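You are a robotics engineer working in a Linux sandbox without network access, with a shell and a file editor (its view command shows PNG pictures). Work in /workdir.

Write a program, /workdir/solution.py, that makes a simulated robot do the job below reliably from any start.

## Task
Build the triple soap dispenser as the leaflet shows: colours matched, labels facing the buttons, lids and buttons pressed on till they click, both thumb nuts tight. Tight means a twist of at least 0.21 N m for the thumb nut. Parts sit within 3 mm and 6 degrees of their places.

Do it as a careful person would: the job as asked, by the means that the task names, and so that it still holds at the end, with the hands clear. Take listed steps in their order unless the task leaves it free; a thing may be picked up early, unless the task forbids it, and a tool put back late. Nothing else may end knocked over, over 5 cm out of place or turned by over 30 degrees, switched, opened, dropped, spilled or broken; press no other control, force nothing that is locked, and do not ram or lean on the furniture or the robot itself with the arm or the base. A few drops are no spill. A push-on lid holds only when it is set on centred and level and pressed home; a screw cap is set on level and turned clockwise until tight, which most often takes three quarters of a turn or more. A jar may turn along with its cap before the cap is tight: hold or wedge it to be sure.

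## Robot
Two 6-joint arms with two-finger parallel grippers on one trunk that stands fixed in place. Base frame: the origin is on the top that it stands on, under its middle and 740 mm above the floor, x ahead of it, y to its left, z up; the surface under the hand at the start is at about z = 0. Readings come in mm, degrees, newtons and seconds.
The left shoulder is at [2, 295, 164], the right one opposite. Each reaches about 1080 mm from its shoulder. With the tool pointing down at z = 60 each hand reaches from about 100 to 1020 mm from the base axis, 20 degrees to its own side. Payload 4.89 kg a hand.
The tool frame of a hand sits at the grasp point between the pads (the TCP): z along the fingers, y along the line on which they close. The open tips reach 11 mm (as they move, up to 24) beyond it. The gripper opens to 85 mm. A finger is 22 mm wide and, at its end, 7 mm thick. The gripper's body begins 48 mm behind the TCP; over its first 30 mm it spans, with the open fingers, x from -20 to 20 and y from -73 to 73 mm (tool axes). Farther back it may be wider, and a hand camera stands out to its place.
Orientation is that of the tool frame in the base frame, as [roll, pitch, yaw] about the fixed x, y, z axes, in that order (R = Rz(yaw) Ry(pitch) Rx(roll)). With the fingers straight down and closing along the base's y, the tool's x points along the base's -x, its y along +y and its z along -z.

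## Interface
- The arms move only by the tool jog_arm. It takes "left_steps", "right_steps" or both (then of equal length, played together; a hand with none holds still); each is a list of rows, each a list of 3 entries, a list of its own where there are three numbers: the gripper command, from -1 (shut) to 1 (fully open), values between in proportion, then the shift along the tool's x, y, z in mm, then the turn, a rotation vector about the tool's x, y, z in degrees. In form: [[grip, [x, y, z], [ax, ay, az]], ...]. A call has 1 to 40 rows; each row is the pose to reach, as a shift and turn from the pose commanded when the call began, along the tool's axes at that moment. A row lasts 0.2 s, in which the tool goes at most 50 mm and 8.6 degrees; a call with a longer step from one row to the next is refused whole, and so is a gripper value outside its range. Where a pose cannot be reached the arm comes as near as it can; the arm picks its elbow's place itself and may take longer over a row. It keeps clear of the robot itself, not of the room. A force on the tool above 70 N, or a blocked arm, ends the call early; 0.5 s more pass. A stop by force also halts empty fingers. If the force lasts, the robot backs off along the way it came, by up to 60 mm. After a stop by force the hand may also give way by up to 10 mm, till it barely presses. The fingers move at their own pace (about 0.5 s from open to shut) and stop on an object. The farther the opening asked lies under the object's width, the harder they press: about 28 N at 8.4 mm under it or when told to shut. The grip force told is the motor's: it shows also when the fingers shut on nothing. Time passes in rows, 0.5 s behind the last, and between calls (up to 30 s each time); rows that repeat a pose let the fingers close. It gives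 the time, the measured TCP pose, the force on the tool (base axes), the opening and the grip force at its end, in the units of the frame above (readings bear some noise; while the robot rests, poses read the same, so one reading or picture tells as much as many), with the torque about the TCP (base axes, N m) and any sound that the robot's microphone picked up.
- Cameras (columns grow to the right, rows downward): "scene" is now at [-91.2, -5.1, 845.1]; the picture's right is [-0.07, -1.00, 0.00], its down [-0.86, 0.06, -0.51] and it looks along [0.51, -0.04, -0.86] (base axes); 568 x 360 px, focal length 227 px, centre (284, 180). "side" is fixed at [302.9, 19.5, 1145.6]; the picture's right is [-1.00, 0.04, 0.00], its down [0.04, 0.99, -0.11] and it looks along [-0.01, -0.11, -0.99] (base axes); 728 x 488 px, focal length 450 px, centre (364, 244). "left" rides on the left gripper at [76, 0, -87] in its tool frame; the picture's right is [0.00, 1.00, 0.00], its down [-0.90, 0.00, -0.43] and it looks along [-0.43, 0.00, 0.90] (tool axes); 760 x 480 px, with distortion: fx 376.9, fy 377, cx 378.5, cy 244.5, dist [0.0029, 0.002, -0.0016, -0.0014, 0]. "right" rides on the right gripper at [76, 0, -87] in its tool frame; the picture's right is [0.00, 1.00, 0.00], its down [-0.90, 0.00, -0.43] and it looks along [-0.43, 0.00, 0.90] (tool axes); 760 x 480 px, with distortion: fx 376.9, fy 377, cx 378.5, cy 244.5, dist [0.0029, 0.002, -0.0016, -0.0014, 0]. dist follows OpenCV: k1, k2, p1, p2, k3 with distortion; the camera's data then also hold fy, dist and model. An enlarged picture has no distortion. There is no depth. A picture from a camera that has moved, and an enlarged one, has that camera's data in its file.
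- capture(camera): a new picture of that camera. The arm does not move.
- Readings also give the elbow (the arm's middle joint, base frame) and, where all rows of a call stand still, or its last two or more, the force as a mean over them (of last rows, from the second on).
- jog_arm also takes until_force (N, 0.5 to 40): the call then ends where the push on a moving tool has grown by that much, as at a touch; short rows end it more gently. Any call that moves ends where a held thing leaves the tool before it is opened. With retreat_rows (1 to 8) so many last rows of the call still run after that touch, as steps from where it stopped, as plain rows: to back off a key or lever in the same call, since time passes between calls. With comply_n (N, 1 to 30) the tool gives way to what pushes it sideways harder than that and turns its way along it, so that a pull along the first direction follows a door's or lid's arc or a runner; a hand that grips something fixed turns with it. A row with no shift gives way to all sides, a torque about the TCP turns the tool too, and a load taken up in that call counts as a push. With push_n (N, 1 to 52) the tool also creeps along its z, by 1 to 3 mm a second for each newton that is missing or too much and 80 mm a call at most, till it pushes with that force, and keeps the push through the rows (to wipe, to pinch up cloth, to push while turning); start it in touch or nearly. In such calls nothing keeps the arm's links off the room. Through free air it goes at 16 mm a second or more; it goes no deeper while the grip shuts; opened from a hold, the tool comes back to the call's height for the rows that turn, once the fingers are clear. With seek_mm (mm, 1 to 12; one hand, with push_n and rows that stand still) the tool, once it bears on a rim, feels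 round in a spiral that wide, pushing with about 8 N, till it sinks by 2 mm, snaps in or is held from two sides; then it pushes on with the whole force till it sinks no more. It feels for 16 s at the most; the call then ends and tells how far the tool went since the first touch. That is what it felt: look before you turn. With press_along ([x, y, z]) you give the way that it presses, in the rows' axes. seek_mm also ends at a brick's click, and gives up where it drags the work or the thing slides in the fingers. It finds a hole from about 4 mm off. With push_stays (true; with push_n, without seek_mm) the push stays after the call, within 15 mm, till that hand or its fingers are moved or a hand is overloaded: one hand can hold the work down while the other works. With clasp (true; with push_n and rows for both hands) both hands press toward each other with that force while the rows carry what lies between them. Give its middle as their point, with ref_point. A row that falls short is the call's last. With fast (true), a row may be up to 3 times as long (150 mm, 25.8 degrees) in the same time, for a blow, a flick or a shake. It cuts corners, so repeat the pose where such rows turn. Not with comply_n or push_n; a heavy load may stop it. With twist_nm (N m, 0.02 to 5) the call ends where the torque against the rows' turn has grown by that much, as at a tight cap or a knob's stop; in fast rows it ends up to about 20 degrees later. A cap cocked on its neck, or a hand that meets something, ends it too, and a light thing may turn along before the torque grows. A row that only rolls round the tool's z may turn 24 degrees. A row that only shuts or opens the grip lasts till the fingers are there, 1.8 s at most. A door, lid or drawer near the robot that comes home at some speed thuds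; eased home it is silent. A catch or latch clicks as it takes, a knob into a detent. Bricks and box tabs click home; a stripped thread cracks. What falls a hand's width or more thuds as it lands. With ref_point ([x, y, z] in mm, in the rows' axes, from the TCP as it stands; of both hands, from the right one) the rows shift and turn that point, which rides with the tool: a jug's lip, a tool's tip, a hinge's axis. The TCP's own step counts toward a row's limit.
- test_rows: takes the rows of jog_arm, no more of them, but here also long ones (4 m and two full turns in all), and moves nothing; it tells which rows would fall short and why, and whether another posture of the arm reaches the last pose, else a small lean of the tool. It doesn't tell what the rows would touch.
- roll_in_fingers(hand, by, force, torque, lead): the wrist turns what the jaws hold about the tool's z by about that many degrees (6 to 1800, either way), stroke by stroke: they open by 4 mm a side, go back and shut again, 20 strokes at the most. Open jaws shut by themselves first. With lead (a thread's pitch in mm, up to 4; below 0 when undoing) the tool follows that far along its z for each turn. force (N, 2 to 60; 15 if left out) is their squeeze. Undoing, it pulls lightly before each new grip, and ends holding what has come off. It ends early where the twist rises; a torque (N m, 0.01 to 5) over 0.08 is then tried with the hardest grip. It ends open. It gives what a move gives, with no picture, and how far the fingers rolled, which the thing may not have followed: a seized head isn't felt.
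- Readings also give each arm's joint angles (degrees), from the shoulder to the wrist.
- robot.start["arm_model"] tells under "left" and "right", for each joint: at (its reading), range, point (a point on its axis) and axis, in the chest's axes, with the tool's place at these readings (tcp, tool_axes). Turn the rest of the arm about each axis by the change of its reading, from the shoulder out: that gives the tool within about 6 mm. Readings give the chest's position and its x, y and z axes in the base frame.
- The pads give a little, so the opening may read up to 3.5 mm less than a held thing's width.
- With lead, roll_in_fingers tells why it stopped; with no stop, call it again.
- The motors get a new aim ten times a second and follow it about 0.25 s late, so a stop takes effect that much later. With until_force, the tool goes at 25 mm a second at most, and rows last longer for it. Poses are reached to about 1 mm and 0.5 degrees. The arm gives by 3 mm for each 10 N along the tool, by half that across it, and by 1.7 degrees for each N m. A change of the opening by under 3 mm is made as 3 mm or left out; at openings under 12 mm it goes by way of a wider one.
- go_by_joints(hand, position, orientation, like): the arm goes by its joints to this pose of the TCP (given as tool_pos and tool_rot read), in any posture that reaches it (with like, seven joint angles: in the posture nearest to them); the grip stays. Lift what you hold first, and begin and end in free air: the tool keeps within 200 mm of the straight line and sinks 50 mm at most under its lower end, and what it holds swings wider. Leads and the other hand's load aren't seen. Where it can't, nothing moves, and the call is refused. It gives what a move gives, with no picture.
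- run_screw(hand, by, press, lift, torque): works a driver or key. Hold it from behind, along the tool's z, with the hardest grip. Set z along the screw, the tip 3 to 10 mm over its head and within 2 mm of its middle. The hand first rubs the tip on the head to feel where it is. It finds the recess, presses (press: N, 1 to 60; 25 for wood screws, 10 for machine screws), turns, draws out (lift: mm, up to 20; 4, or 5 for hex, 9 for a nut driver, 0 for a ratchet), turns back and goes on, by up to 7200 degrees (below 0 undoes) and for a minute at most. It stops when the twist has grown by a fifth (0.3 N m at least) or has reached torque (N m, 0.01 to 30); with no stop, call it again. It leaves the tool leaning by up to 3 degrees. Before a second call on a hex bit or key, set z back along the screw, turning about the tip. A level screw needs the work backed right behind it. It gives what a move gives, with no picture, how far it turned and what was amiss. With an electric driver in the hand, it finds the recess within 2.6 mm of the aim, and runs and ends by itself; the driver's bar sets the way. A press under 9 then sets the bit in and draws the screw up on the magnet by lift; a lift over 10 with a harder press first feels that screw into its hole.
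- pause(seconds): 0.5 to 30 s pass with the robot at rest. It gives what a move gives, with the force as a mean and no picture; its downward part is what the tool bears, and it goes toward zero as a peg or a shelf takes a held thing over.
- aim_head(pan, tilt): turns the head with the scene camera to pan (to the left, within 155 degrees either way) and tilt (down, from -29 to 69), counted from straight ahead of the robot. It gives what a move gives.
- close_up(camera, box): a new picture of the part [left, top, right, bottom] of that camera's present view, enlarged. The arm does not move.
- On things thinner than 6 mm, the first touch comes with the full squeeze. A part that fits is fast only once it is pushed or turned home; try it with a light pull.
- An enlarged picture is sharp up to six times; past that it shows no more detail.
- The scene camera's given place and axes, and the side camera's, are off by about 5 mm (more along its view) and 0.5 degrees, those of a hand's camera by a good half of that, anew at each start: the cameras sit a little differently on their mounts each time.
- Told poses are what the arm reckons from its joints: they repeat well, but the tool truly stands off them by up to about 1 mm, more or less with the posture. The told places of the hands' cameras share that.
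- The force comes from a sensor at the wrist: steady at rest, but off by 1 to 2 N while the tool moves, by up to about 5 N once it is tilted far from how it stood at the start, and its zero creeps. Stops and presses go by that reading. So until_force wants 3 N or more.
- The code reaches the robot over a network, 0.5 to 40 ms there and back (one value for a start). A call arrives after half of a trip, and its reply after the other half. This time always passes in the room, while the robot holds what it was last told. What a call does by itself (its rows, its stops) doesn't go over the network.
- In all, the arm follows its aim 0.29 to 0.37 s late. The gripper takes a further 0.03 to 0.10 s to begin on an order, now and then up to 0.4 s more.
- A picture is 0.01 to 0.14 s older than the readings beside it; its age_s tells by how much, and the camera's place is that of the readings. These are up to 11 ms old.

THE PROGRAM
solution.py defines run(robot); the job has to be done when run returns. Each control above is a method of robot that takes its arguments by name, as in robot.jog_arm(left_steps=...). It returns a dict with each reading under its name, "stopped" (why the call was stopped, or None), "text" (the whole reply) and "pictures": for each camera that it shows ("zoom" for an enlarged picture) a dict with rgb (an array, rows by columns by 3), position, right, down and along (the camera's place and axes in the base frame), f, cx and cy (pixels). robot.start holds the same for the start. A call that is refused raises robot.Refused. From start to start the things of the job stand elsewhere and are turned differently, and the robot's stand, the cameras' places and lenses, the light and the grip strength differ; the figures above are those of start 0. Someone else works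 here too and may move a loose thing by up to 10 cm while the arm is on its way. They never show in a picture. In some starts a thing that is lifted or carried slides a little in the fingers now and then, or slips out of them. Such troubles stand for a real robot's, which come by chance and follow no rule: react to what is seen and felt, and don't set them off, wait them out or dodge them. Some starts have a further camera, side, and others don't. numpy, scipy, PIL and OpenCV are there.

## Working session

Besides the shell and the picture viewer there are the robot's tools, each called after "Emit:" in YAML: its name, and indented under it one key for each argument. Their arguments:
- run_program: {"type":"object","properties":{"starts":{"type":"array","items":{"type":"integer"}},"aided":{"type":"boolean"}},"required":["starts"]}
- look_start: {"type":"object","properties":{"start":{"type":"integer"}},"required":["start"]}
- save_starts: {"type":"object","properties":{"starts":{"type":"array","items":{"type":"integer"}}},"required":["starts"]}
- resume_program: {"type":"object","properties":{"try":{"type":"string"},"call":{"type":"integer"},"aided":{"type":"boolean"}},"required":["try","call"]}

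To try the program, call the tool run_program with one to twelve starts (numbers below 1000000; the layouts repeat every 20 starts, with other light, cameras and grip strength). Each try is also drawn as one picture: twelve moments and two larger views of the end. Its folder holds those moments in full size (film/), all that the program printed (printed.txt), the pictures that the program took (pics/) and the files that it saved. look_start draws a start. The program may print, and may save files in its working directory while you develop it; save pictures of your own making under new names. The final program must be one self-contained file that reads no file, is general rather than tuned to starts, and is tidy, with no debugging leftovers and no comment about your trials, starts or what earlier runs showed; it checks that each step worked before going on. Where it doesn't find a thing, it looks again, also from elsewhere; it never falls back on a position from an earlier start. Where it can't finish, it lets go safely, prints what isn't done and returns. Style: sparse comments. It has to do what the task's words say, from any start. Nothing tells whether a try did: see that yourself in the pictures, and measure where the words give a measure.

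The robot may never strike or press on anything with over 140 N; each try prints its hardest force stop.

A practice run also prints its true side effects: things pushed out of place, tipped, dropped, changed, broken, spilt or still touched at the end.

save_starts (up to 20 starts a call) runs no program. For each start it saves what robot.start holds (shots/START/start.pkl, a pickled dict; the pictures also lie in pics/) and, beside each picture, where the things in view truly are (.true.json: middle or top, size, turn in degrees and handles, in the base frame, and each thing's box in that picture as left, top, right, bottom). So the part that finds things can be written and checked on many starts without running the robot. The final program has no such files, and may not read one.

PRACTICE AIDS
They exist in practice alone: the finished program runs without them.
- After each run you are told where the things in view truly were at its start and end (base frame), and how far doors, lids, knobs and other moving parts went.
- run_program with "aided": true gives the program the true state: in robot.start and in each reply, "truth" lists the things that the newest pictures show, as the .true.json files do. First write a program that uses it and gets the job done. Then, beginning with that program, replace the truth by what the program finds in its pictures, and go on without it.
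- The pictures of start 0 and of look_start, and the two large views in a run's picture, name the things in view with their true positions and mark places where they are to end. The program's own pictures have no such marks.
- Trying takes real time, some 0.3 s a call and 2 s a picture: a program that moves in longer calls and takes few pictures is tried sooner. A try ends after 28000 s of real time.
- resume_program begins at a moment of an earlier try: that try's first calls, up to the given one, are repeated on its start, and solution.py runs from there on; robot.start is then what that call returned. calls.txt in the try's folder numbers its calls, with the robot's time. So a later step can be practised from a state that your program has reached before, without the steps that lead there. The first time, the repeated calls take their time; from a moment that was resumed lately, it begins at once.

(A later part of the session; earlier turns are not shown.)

Emit:
run_program:
  starts: [200,201,202,203,204,205,206,207,208,209,210,211]
  aided: false

```text
start 200: the program ran to its end; ended at 1379 s after 932 calls; force stops 0; side effects: none; picture: runs/026_start200/film.png
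truly, at the start (base frame, mm): dispenser frame middle [364.0, -59.0, 97.0], turned 92.0 degrees; dispenser nozzle middle [368.0, 310.0, 26.0], turned -88.0 degrees; rubber valve middle [283.0, 307.0, 20.0], turned -88.0 degrees; soap tank middle [470.0, 227.0, 40.0], turned -88.0 degrees; dispenser nozzle middle [370.0, 224.0, 26.0], turned -88.0 degrees; rubber valve middle [285.0, 221.0, 20.0], turned -88.0 degrees; soap tank middle [473.0, 141.0, 40.0], turned -88.0 degrees; dispenser nozzle middle [373.0, 138.0, 26.0], turned -88.0 degrees; rubber valve middle [288.0, 135.0, 20.0], turned -88.0 degrees; soap tank middle [468.0, 313.0, 40.0], turned -88.0 degrees; lock bar middle [485.0, -388.0, 17.0], turned -90.0 degrees; tank lid middle [409.0, -473.0, 16.0], turned -90.0 degrees; push button middle [332.0, -473.0, 17.0], turned -90.0 degrees; tank lid middle [410.0, -301.0, 16.0], turned -90.0 degrees; push button middle [333.0, -387.0, 17.0], turned -90.0 degrees; tank lid middle [410.0, -387.0, 16.0], turned -90.0 degrees
truly, at the end (base frame, mm): dispenser frame middle [363.0, -59.0, 97.0], turned 91.0 degrees; dispenser nozzle middle [361.0, 11.0, 72.0], turned -132.0 degrees; rubber valve middle [364.0, -59.0, 93.0], turned -116.0 degrees; soap tank middle [365.0, -129.0, 114.0], turned 92.0 degrees; dispenser nozzle middle [363.0, -59.0, 72.0], turned -118.0 degrees; rubber valve middle [362.0, 11.0, 92.0], turned -12.0 degrees; soap tank middle [363.0, -60.0, 114.0], turned 91.0 degrees; dispenser nozzle middle [365.0, -129.0, 72.0], turned -12.0 degrees; rubber valve middle [366.0, -129.0, 91.0], turned -117.0 degrees; soap tank middle [362.0, 11.0, 114.0], turned 91.0 degrees; lock bar middle [363.0, -60.0, 173.0], turned 91.0 degrees; tank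 lid middle [365.0, -129.0, 156.0], turned 2.0 degrees; push button middle [412.0, -128.0, 91.0], turned 91.0 degrees; tank lid middle [363.0, -60.0, 156.0], turned -89.0 degrees; push button middle [410.0, -58.0, 91.0], turned 92.0 degrees; tank lid middle [362.0, 11.0, 156.0], turned 1.0 degrees
The dispenser is built.

start 201: the program ran to its end; ended at 1219 s after 843 calls; force stops 0; side effects: none; picture: runs/026_start201/film.png
truly, at the start (base frame, mm): dispenser frame middle [345.0, -36.0, 97.0], turned -14.0 degrees; dispenser nozzle middle [374.0, 414.0, 26.0], turned -93.0 degrees; rubber valve middle [289.0, 418.0, 20.0], turned -93.0 degrees; soap tank middle [469.0, 323.0, 40.0], turned -93.0 degrees; dispenser nozzle middle [370.0, 328.0, 26.0], turned -93.0 degrees; rubber valve middle [285.0, 332.0, 20.0], turned -93.0 degrees; soap tank middle [465.0, 237.0, 40.0], turned -93.0 degrees; dispenser nozzle middle [365.0, 242.0, 26.0], turned -93.0 degrees; rubber valve middle [280.0, 246.0, 20.0], turned -93.0 degrees; soap tank middle [474.0, 409.0, 40.0], turned -93.0 degrees; lock bar middle [487.0, -344.0, 17.0], turned -88.0 degrees; tank lid middle [415.0, -433.0, 16.0], turned -88.0 degrees; push button middle [338.0, -437.0, 17.0], turned -88.0 degrees; tank lid middle [408.0, -262.0, 16.0], turned -88.0 degrees; push button middle [335.0, -351.0, 17.0], turned -88.0 degrees; tank lid middle [412.0, -347.0, 16.0], turned -88.0 degrees
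truly, at the end (base frame, mm): dispenser frame middle [345.0, -37.0, 97.0], turned -14.0 degrees; rubber valve middle [276.0, -20.0, 92.0], turned 44.0 degrees; soap tank middle [277.0, -20.0, 114.0], turned -14.0 degrees; dispenser nozzle middle [412.0, -55.0, 72.0], turned -166.0 degrees; rubber valve middle [412.0, -55.0, 92.0], turned -167.0 degrees; soap tank middle [344.0, -37.0, 114.0], turned -14.0 degrees; dispenser nozzle middle [344.0, -37.0, 72.0], turned -137.0 degrees; rubber valve middle [344.0, -37.0, 93.0], turned -122.0 degrees; soap tank middle [412.0, -54.0, 114.0], turned -14.0 degrees; lock bar middle [344.0, -37.0, 173.0], turned -14.0 degrees; tank lid middle [277.0, -20.0, 156.0], turned -104.0 degrees; push button middle [265.0, -66.0, 91.0], turned -14.0 degrees; tank lid middle [344.0, -37.0, 156.0], turned -14.0 degrees; push button middle [333.0, -83.0, 92.0], turned -14.0 degrees; tank lid middle [412.0, -54.0, 156.0], turned -104.0 degrees; push button middle [401.0, -100.0, 91.0], turned -14.0 degrees
The dispenser is built.

start 202: the program ran to its end; ended at 1311 s after 872 calls; force stops 0; side effects: none; picture: runs/026_start202/film.png
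truly, at the start (base frame, mm): dispenser frame middle [334.0, 3.0, 97.0], turned 103.0 degrees; dispenser nozzle middle [358.0, 387.0, 26.0], turned -89.0 degrees; rubber valve middle [273.0, 385.0, 20.0], turned -89.0 degrees; soap tank middle [460.0, 303.0, 40.0], turned -89.0 degrees; dispenser nozzle middle [360.0, 301.0, 26.0], turned -89.0 degrees; rubber valve middle [275.0, 299.0, 20.0], turned -89.0 degrees; soap tank middle [461.0, 217.0, 40.0], turned -89.0 degrees; dispenser nozzle middle [361.0, 215.0, 26.0], turned -89.0 degrees; rubber valve middle [276.0, 214.0, 20.0], turned -89.0 degrees; soap tank middle [458.0, 389.0, 40.0], turned -89.0 degrees; lock bar middle [461.0, -317.0, 17.0], turned -93.0 degrees; tank lid middle [381.0, -399.0, 16.0], turned -93.0 degrees; push button middle [304.0, -395.0, 17.0], turned -93.0 degrees; tank lid middle [390.0, -227.0, 16.0], turned -93.0 degrees; push button middle [309.0, -309.0, 17.0], turned -93.0 degrees; tank lid middle [386.0, -313.0, 16.0], turned -93.0 degrees
truly, at the end (base frame, mm): dispenser frame middle [333.0, 2.0, 97.0], turned 103.0 degrees; dispenser nozzle middle [349.0, -66.0, 72.0], turned -136.0 degrees; rubber valve middle [317.0, 71.0, 92.0], turned -165.0 degrees; soap tank middle [349.0, -66.0, 114.0], turned 103.0 degrees; dispenser nozzle middle [317.0, 71.0, 72.0], turned -120.0 degrees; rubber valve middle [333.0, 2.0, 93.0], turned -135.0 degrees; soap tank middle [333.0, 3.0, 114.0], turned 104.0 degrees; dispenser nozzle middle [333.0, 3.0, 72.0], turned -106.0 degrees; rubber valve middle [349.0, -66.0, 91.0], turned -121.0 degrees; soap tank middle [317.0, 71.0, 114.0], turned 104.0 degrees; lock bar middle [333.0, 1.0, 173.0], turned 103.0 degrees; tank lid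 middle [349.0, -66.0, 156.0], turned 13.0 degrees; push button middle [395.0, -55.0, 91.0], turned 103.0 degrees; tank lid middle [333.0, 3.0, 156.0], turned -76.0 degrees; push button middle [379.0, 13.0, 91.0], turned 103.0 degrees; tank lid middle [317.0, 71.0, 156.0], turned 14.0 degrees
The dispenser is built.

start 203: the program ran to its end; ended at 1344 s after 926 calls; force stops 0; side effects: none; picture: runs/026_start203/film.png
truly, at the start (base frame, mm): dispenser frame middle [370.0, 19.0, 97.0], turned 33.0 degrees; dispenser nozzle middle [359.0, 389.0, 26.0], turned -93.0 degrees; rubber valve middle [274.0, 394.0, 20.0], turned -93.0 degrees; soap tank middle [454.0, 298.0, 40.0], turned -93.0 degrees; dispenser nozzle middle [354.0, 303.0, 26.0], turned -93.0 degrees; rubber valve middle [270.0, 308.0, 20.0], turned -93.0 degrees; soap tank middle [450.0, 212.0, 40.0], turned -93.0 degrees; dispenser nozzle middle [350.0, 218.0, 26.0], turned -93.0 degrees; rubber valve middle [265.0, 222.0, 20.0], turned -93.0 degrees; soap tank middle [459.0, 384.0, 40.0], turned -93.0 degrees; lock bar middle [481.0, -290.0, 17.0], turned -82.0 degrees; tank lid middle [418.0, -385.0, 16.0], turned -82.0 degrees; push button middle [342.0, -395.0, 17.0], turned -82.0 degrees; tank lid middle [396.0, -214.0, 16.0], turned -82.0 degrees; push button middle [331.0, -310.0, 17.0], turned -82.0 degrees; tank lid middle [407.0, -300.0, 16.0], turned -82.0 degrees
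truly, at the end (base frame, mm): dispenser frame middle [370.0, 18.0, 97.0], turned 33.0 degrees; soap tank middle [311.0, -20.0, 114.0], turned 33.0 degrees; dispenser nozzle middle [428.0, 57.0, 72.0], turned -105.0 degrees; rubber valve middle [370.0, 19.0, 92.0], turned -119.0 degrees; soap tank middle [370.0, 19.0, 114.0], turned 33.0 degrees; dispenser nozzle middle [370.0, 19.0, 72.0], turned -90.0 degrees; rubber valve middle [428.0, 57.0, 92.0], turned -75.0 degrees; soap tank middle [428.0, 57.0, 114.0], turned 33.0 degrees; lock bar middle [370.0, 19.0, 173.0], turned 33.0 degrees; tank lid middle [311.0, -20.0, 156.0], turned -57.0 degrees; push button middle [338.0, -59.0, 91.0], turned 33.0 degrees; tank lid middle [370.0, 19.0, 156.0], turned -57.0 degrees; push button middle [396.0, -21.0, 91.0], turned 33.0 degrees; tank lid middle [428.0, 57.0, 156.0], turned -57.0 degrees; push button middle [454.0, 18.0, 91.0], turned 34.0 degrees; thumb nut middle [277.0, -43.0, 185.0], turned -59.0 degrees
The dispenser is built.

start 204: the program ran to its end; ended at 1239 s after 849 calls; force stops 0; side effects: none; picture: runs/026_start204/film.png
truly, at the start (base frame, mm): dispenser frame middle [416.0, -34.0, 97.0], turned -95.0 degrees; dispenser nozzle middle [353.0, 373.0, 26.0], turned -100.0 degrees; rubber valve middle [270.0, 387.0, 20.0], turned -100.0 degrees; soap tank middle [437.0, 270.0, 40.0], turned -100.0 degrees; dispenser nozzle middle [338.0, 288.0, 26.0], turned -100.0 degrees; rubber valve middle [255.0, 303.0, 20.0], turned -100.0 degrees; soap tank middle [422.0, 186.0, 40.0], turned -100.0 degrees; dispenser nozzle middle [323.0, 203.0, 26.0], turned -100.0 degrees; rubber valve middle [240.0, 218.0, 20.0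], turned -100.0 degrees; soap tank middle [452.0, 355.0, 40.0], turned -100.0 degrees; lock bar middle [472.0, -384.0, 17.0], turned -100.0 degrees; tank lid middle [384.0, -456.0, 16.0], turned -100.0 degrees; push button middle [308.0, -443.0, 17.0], turned -100.0 degrees; tank lid middle [413.0, -286.0, 16.0], turned -100.0 degrees; push button middle [322.0, -358.0, 17.0], turned -100.0 degrees; tank lid middle [398.0, -371.0, 16.0], turned -100.0 degrees
truly, at the end (base frame, mm): dispenser frame middle [415.0, -34.0, 97.0], turned -95.0 degrees; dispenser nozzle middle [421.0, 36.0, 72.0], turned -75.0 degrees; rubber valve middle [421.0, 36.0, 91.0], turned -150.0 degrees; soap tank middle [422.0, 36.0, 114.0], turned -95.0 degrees; dispenser nozzle middle [409.0, -103.0, 72.0], turned -149.0 degrees; rubber valve middle [416.0, -33.0, 92.0], turned -106.0 degrees; soap tank middle [416.0, -34.0, 114.0], turned -95.0 degrees; dispenser nozzle middle [415.0, -33.0, 72.0], turned -137.0 degrees; rubber valve middle [410.0, -103.0, 92.0], turned -60.0 degrees; soap tank middle [409.0, -103.0, 114.0], turned -95.0 degrees; lock bar middle [415.0, -34.0, 173.0], turned 85.0 degrees; tank lid middle [422.0, 36.0, 156.0], turned -5.0 degrees; push button middle [375.0, 40.0, 91.0], turned -95.0 degrees; tank lid middle [416.0, -34.0, 156.0], turned -95.0 degrees; push button middle [369.0, -30.0, 91.0], turned -95.0 degrees; tank lid middle [409.0, -103.0, 156.0], turned -5.0 degrees
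The dispenser is built.

start 205: the program ran to its end; ended at 1326 s after 899 calls; force stops 0; side effects: none; picture: runs/026_start205/film.png
truly, at the start (base frame, mm): dispenser frame middle [323.0, -40.0, 97.0], turned -17.0 degrees; dispenser nozzle middle [298.0, 370.0, 26.0], turned -88.0 degrees; rubber valve middle [213.0, 368.0, 20.0], turned -88.0 degrees; soap tank middle [400.0, 287.0, 40.0], turned -88.0 degrees; dispenser nozzle middle [300.0, 284.0, 26.0], turned -88.0 degrees; rubber valve middle [215.0, 282.0, 20.0], turned -88.0 degrees; soap tank middle [403.0, 201.0, 40.0], turned -88.0 degrees; dispenser nozzle middle [303.0, 198.0, 26.0], turned -88.0 degrees; rubber valve middle [218.0, 196.0, 20.0], turned -88.0 degrees; soap tank middle [398.0, 373.0, 40.0], turned -88.0 degrees; lock bar middle [443.0, -341.0, 17.0], turned -88.0 degrees; tank lid middle [372.0, -430.0, 16.0], turned -88.0 degrees; push button middle [295.0, -433.0, 17.0], turned -88.0 degrees; tank lid middle [364.0, -258.0, 16.0], turned -88.0 degrees; push button middle [291.0, -347.0, 17.0], turned -88.0 degrees; tank lid middle [368.0, -344.0, 16.0], turned -88.0 degrees
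truly, at the end (base frame, mm): dispenser frame middle [323.0, -40.0, 97.0], turned -17.0 degrees; dispenser nozzle middle [256.0, -19.0, 72.0], turned -136.0 degrees; rubber valve middle [390.0, -62.0, 92.0], turned 132.0 degrees; soap tank middle [256.0, -20.0, 114.0], turned -17.0 degrees; dispenser nozzle middle [389.0, -61.0, 72.0], turned 119.0 degrees; soap tank middle [323.0, -41.0, 114.0], turned -18.0 degrees; dispenser nozzle middle [323.0, -40.0, 72.0], turned -135.0 degrees; rubber valve middle [323.0, -41.0, 91.0], turned -151.0 degrees; soap tank middle [390.0, -62.0, 114.0], turned -17.0 degrees; lock bar middle [322.0, -41.0, 173.0], turned -17.0 degrees; tank lid middle [256.0, -20.0, 156.0], turned -108.0 degrees; push button middle [242.0, -64.0, 91.0], turned 163.0 degrees; tank lid middle [323.0, -41.0, 156.0], turned -17.0 degrees; push button middle [309.0, -85.0, 91.0], turned 162.0 degrees; tank lid middle [390.0, -62.0, 156.0], turned -107.0 degrees; push button middle [376.0, -106.0, 91.0], turned -18.0 degrees
The dispenser is built.

start 206: the program ran to its end; ended at 1329 s after 905 calls; force stops 0; side effects: none; picture: runs/026_start206/film.png
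truly, at the start (base frame, mm): dispenser frame middle [356.0, -60.0, 97.0], turned 85.0 degrees; dispenser nozzle middle [302.0, 359.0, 26.0], turned -95.0 degrees; rubber valve middle [218.0, 366.0, 20.0], turned -95.0 degrees; soap tank middle [394.0, 264.0, 40.0], turned -95.0 degrees; dispenser nozzle middle [295.0, 273.0, 26.0], turned -95.0 degrees; rubber valve middle [210.0, 281.0, 20.0], turned -95.0 degrees; soap tank middle [387.0, 179.0, 40.0], turned -95.0 degrees; dispenser nozzle middle [287.0, 187.0, 26.0], turned -95.0 degrees; rubber valve middle [203.0, 195.0, 20.0], turned -95.0 degrees; soap tank middle [402.0, 350.0, 40.0], turned -95.0 degrees; lock bar middle [430.0, -347.0, 17.0], turned -87.0 degrees; tank lid middle [360.0, -437.0, 16.0], turned -87.0 degrees; push button middle [283.0, -441.0, 17.0], turned -87.0 degrees; tank lid middle [350.0, -265.0, 16.0], turned -87.0 degrees; push button middle [278.0, -355.0, 17.0], turned -87.0 degrees; tank lid middle [355.0, -351.0, 16.0], turned -87.0 degrees
truly, at the end (base frame, mm): dispenser frame middle [356.0, -59.0, 97.0], turned 85.0 degrees; dispenser nozzle middle [350.0, -129.0, 72.0], turned -146.0 degrees; rubber valve middle [351.0, -129.0, 92.0], turned -10.0 degrees; soap tank middle [350.0, -129.0, 114.0], turned 85.0 degrees; dispenser nozzle middle [362.0, 10.0, 72.0], turned -147.0 degrees; rubber valve middle [357.0, -60.0, 93.0], turned -70.0 degrees; soap tank middle [356.0, -60.0, 114.0], turned 85.0 degrees; dispenser nozzle middle [356.0, -59.0, 72.0], turned -131.0 degrees; rubber valve middle [362.0, 9.0, 92.0], turned 140.0 degrees; soap tank middle [363.0, 10.0, 114.0], turned 85.0 degrees; lock bar middle [357.0, -61.0, 173.0], turned 85.0 degrees; tank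 lid middle [350.0, -129.0, 156.0], turned -5.0 degrees; push button middle [397.0, -133.0, 91.0], turned -95.0 degrees; tank lid middle [356.0, -60.0, 156.0], turned -95.0 degrees; push button middle [403.0, -64.0, 91.0], turned -95.0 degrees; tank lid middle [363.0, 10.0, 156.0], turned -5.0 degrees
The dispenser is built.

start 207: the program ran to its end; ended at 1254 s after 852 calls; force stops 0; side effects: none; picture: runs/026_start207/film.png
truly, at the start (base frame, mm): dispenser frame middle [324.0, -25.0, 97.0], turned 172.0 degrees; dispenser nozzle middle [291.0, 375.0, 26.0], turned -87.0 degrees; rubber valve middle [206.0, 371.0, 20.0], turned -87.0 degrees; soap tank middle [396.0, 295.0, 40.0], turned -87.0 degrees; dispenser nozzle middle [296.0, 290.0, 26.0], turned -87.0 degrees; rubber valve middle [211.0, 285.0, 20.0], turned -87.0 degrees; soap tank middle [401.0, 209.0, 40.0], turned -87.0 degrees; dispenser nozzle middle [301.0, 204.0, 26.0], turned -87.0 degrees; rubber valve middle [216.0, 199.0, 20.0], turned -87.0 degrees; soap tank middle [391.0, 381.0, 40.0], turned -87.0 degrees; lock bar middle [438.0, -301.0, 17.0], turned -91.0 degrees; tank lid middle [362.0, -386.0, 16.0], turned -91.0 degrees; push button middle [285.0, -386.0, 17.0], turned -91.0 degrees; tank lid middle [364.0, -214.0, 16.0], turned -91.0 degrees; push button middle [286.0, -300.0, 17.0], turned -91.0 degrees; tank lid middle [363.0, -300.0, 16.0], turned -91.0 degrees
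truly, at the end (base frame, mm): dispenser frame middle [324.0, -27.0, 97.0], turned 172.0 degrees; dispenser nozzle middle [394.0, -36.0, 72.0], turned -125.0 degrees; rubber valve middle [394.0, -36.0, 92.0], turned 100.0 degrees; soap tank middle [394.0, -36.0, 114.0], turned 172.0 degrees; dispenser nozzle middle [255.0, -17.0, 72.0], turned 131.0 degrees; rubber valve middle [255.0, -17.0, 92.0], turned -80.0 degrees; soap tank middle [325.0, -27.0, 114.0], turned 172.0 degrees; dispenser nozzle middle [324.0, -26.0, 72.0], turned -124.0 degrees; rubber valve middle [325.0, -27.0, 92.0], turned -139.0 degrees; soap tank middle [255.0, -17.0, 114.0], turned 172.0 degrees; lock bar middle [325.0, -27.0, 173.0], turned -8.0 degrees; tank lid middle [394.0, -36.0, 156.0], turned -98.0 degrees; push button middle [400.0, 10.0, 91.0], turned -8.0 degrees; tank lid middle [325.0, -27.0, 156.0], turned -97.0 degrees; push button middle [331.0, 20.0, 91.0], turned 172.0 degrees; tank lid middle [255.0, -17.0, 156.0], turned -98.0 degrees
The dispenser is built.

start 208: the program ran to its end; ended at 1237 s after 853 calls; force stops 0; side effects: none; picture: runs/026_start208/film.png
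truly, at the start (base frame, mm): dispenser frame middle [350.0, -31.0, 97.0], turned -159.0 degrees; dispenser nozzle middle [353.0, 348.0, 26.0], turned -94.0 degrees; rubber valve middle [268.0, 355.0, 20.0], turned -94.0 degrees; soap tank middle [446.0, 255.0, 40.0], turned -94.0 degrees; dispenser nozzle middle [346.0, 263.0, 26.0], turned -94.0 degrees; rubber valve middle [261.0, 269.0, 20.0], turned -94.0 degrees; soap tank middle [439.0, 169.0, 40.0], turned -94.0 degrees; dispenser nozzle middle [339.0, 177.0, 26.0], turned -94.0 degrees; rubber valve middle [255.0, 183.0, 20.0], turned -94.0 degrees; soap tank middle [452.0, 341.0, 40.0], turned -94.0 degrees; lock bar middle [464.0, -297.0, 17.0], turned -86.0 degrees; tank lid middle [395.0, -388.0, 16.0], turned -86.0 degrees; push button middle [318.0, -393.0, 17.0], turned -86.0 degrees; tank lid middle [383.0, -216.0, 16.0], turned -86.0 degrees; push button middle [313.0, -308.0, 17.0], turned -86.0 degrees; tank lid middle [389.0, -302.0, 16.0], turned -86.0 degrees
truly, at the end (base frame, mm): dispenser frame middle [350.0, -32.0, 97.0], turned -160.0 degrees; dispenser nozzle middle [350.0, -31.0, 72.0], turned -132.0 degrees; rubber valve middle [350.0, -31.0, 92.0], turned -164.0 degrees; soap tank middle [415.0, -7.0, 114.0], turned -158.0 degrees; dispenser nozzle middle [284.0, -56.0, 72.0], turned -118.0 degrees; rubber valve middle [416.0, -7.0, 92.0], turned -104.0 degrees; soap tank middle [349.0, -31.0, 114.0], turned -159.0 degrees; dispenser nozzle middle [415.0, -7.0, 72.0], turned -103.0 degrees; rubber valve middle [284.0, -56.0, 93.0], turned 166.0 degrees; soap tank middle [284.0, -56.0, 114.0], turned -159.0 degrees; lock bar middle [351.0, -32.0, 173.0], turned 20.0 degrees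; tank lid middle [415.0, -7.0, 156.0], turned -67.0 degrees; push button middle [399.0, 37.0, 91.0], turned -159.0 degrees; tank lid middle [349.0, -31.0, 156.0], turned -69.0 degrees; push button middle [333.0, 12.0, 91.0], turned -160.0 degrees; tank lid middle [284.0, -56.0, 156.0], turned -69.0 degrees
The dispenser is built.

start 209: the program ran to its end; ended at 1311 s after 901 calls; force stops 0; side effects: none; picture: runs/026_start209/film.png
truly, at the start (base frame, mm): dispenser frame middle [368.0, -38.0, 97.0], turned 34.0 degrees; dispenser nozzle middle [369.0, 369.0, 26.0], turned -100.0 degrees; rubber valve middle [286.0, 383.0, 20.0], turned -100.0 degrees; soap tank middle [453.0, 267.0, 40.0], turned -100.0 degrees; dispenser nozzle middle [355.0, 284.0, 26.0], turned -100.0 degrees; rubber valve middle [271.0, 299.0, 20.0], turned -100.0 degrees; soap tank middle [438.0, 182.0, 40.0], turned -100.0 degrees; dispenser nozzle middle [340.0, 199.0, 26.0], turned -100.0 degrees; rubber valve middle [256.0, 214.0, 20.0], turned -100.0 degrees; soap tank middle [468.0, 351.0, 40.0], turned -100.0 degrees; lock bar middle [456.0, -336.0, 17.0], turned -87.0 degrees; tank lid middle [385.0, -426.0, 16.0], turned -87.0 degrees; push button middle [308.0, -429.0, 17.0], turned -87.0 degrees; tank lid middle [377.0, -254.0, 16.0], turned -87.0 degrees; push button middle [304.0, -343.0, 17.0], turned -87.0 degrees; tank lid middle [381.0, -340.0, 16.0], turned -87.0 degrees
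truly, at the end (base frame, mm): dispenser frame middle [368.0, -39.0, 97.0], turned 35.0 degrees; dispenser nozzle middle [368.0, -38.0, 72.0], turned -125.0 degrees; rubber valve middle [310.0, -78.0, 92.0], turned 85.0 degrees; soap tank middle [310.0, -79.0, 114.0], turned 35.0 degrees; dispenser nozzle middle [424.0, 1.0, 72.0], turned -111.0 degrees; rubber valve middle [425.0, 1.0, 92.0], turned -81.0 degrees; soap tank middle [367.0, -39.0, 114.0], turned 35.0 degrees; dispenser nozzle middle [310.0, -78.0, 72.0], turned 175.0 degrees; rubber valve middle [368.0, -38.0, 93.0], turned -141.0 degrees; soap tank middle [425.0, 1.0, 114.0], turned 35.0 degrees; lock bar middle [368.0, -39.0, 173.0], turned 35.0 degrees; tank lid middle [310.0, -79.0, 156.0], turned -55.0 degrees; push button middle [337.0, -117.0, 91.0], turned 35.0 degrees; tank lid middle [367.0, -39.0, 156.0], turned -55.0 degrees; push button middle [394.0, -77.0, 91.0], turned 35.0 degrees; tank lid middle [425.0, 1.0, 156.0], turned -55.0 degrees
The dispenser is built.

start 210: the program ran to its end; ended at 1389 s after 905 calls; force stops 0; side effects: none; picture: runs/026_start210/film.png
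truly, at the start (base frame, mm): dispenser frame middle [297.0, -18.0, 97.0], turned -169.0 degrees; dispenser nozzle middle [291.0, 426.0, 26.0], turned -95.0 degrees; rubber valve middle [206.0, 433.0, 20.0], turned -95.0 degrees; soap tank middle [383.0, 331.0, 40.0], turned -95.0 degrees; dispenser nozzle middle [283.0, 340.0, 26.0], turned -95.0 degrees; rubber valve middle [198.0, 347.0, 20.0], turned -95.0 degrees; soap tank middle [375.0, 245.0, 40.0], turned -95.0 degrees; dispenser nozzle middle [276.0, 254.0, 26.0], turned -95.0 degrees; rubber valve middle [191.0, 262.0, 20.0], turned -95.0 degrees; soap tank middle [390.0, 417.0, 40.0], turned -95.0 degrees; lock bar middle [413.0, -311.0, 17.0], turned -90.0 degrees; tank lid middle [337.0, -397.0, 16.0], turned -90.0 degrees; push button middle [260.0, -396.0, 17.0], turned -90.0 degrees; tank lid middle [338.0, -225.0, 16.0], turned -90.0 degrees; push button middle [261.0, -310.0, 17.0], turned -90.0 degrees; tank lid middle [338.0, -311.0, 16.0], turned -90.0 degrees
truly, at the end (base frame, mm): dispenser frame middle [297.0, -18.0, 97.0], turned -169.0 degrees; dispenser nozzle middle [365.0, -5.0, 72.0], turned 156.0 degrees; rubber valve middle [297.0, -18.0, 92.0], turned -144.0 degrees; soap tank middle [366.0, -5.0, 114.0], turned -169.0 degrees; dispenser nozzle middle [297.0, -18.0, 72.0], turned -100.0 degrees; rubber valve middle [229.0, -31.0, 92.0], turned 5.0 degrees; soap tank middle [297.0, -19.0, 114.0], turned -169.0 degrees; dispenser nozzle middle [228.0, -31.0, 72.0], turned -114.0 degrees; rubber valve middle [366.0, -5.0, 93.0], turned -175.0 degrees; soap tank middle [229.0, -31.0, 114.0], turned -169.0 degrees; lock bar middle [298.0, -19.0, 173.0], turned 10.0 degrees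; tank lid middle [366.0, -5.0, 156.0], turned -79.0 degrees; push button middle [357.0, 41.0, 91.0], turned 11.0 degrees; tank lid middle [297.0, -19.0, 156.0], turned -79.0 degrees; push button middle [288.0, 28.0, 91.0], turned 10.0 degrees; tank lid middle [229.0, -31.0, 156.0], turned -79.0 degrees
The dispenser is built.

start 211: the program ran to its end; ended at 1323 s after 880 calls; force stops 0; side effects: none; picture: runs/026_start211/film.png
truly, at the start (base frame, mm): dispenser frame middle [346.0, -4.0, 97.0], turned -16.0 degrees; dispenser nozzle middle [322.0, 380.0, 26.0], turned -82.0 degrees; rubber valve middle [238.0, 369.0, 20.0], turned -82.0 degrees; soap tank middle [432.0, 309.0, 40.0], turned -82.0 degrees; dispenser nozzle middle [333.0, 295.0, 26.0], turned -82.0 degrees; rubber valve middle [249.0, 284.0, 20.0], turned -82.0 degrees; soap tank middle [444.0, 223.0, 40.0], turned -82.0 degrees; dispenser nozzle middle [345.0, 210.0, 26.0], turned -82.0 degrees; rubber valve middle [261.0, 199.0, 20.0], turned -82.0 degrees; soap tank middle [421.0, 394.0, 40.0], turned -82.0 degrees; lock bar middle [464.0, -295.0, 17.0], turned -76.0 degrees; tank lid middle [413.0, -397.0, 16.0], turned -76.0 degrees; push button middle [339.0, -416.0, 17.0], turned -76.0 degrees; tank lid middle [370.0, -231.0, 16.0], turned -76.0 degrees; push button middle [317.0, -333.0, 17.0], turned -76.0 degrees; tank lid middle [392.0, -314.0, 16.0], turned -76.0 degrees
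truly, at the end (base frame, mm): dispenser frame middle [346.0, -5.0, 97.0], turned -15.0 degrees; dispenser nozzle middle [278.0, 15.0, 72.0], turned -160.0 degrees; rubber valve middle [346.0, -5.0, 92.0], turned -69.0 degrees; soap tank middle [278.0, 14.0, 114.0], turned -16.0 degrees; dispenser nozzle middle [413.0, -23.0, 72.0], turned -141.0 degrees; rubber valve middle [278.0, 14.0, 91.0], turned 143.0 degrees; soap tank middle [346.0, -5.0, 114.0], turned -15.0 degrees; dispenser nozzle middle [346.0, -5.0, 72.0], turned -129.0 degrees; rubber valve middle [413.0, -23.0, 92.0], turned -113.0 degrees; soap tank middle [413.0, -24.0, 114.0], turned -15.0 degrees; lock bar middle [345.0, -4.0, 173.0], turned -16.0 degrees; tank lid middle [278.0, 14.0, 156.0], turned -106.0 degrees; push button middle [266.0, -31.0, 91.0], turned -15.0 degrees; tank lid middle [346.0, -5.0, 156.0], turned -15.0 degrees; push button middle [333.0, -50.0, 91.0], turned -16.0 degrees; tank lid middle [413.0, -24.0, 156.0], turned -105.0 degrees
The dispenser is built.
```

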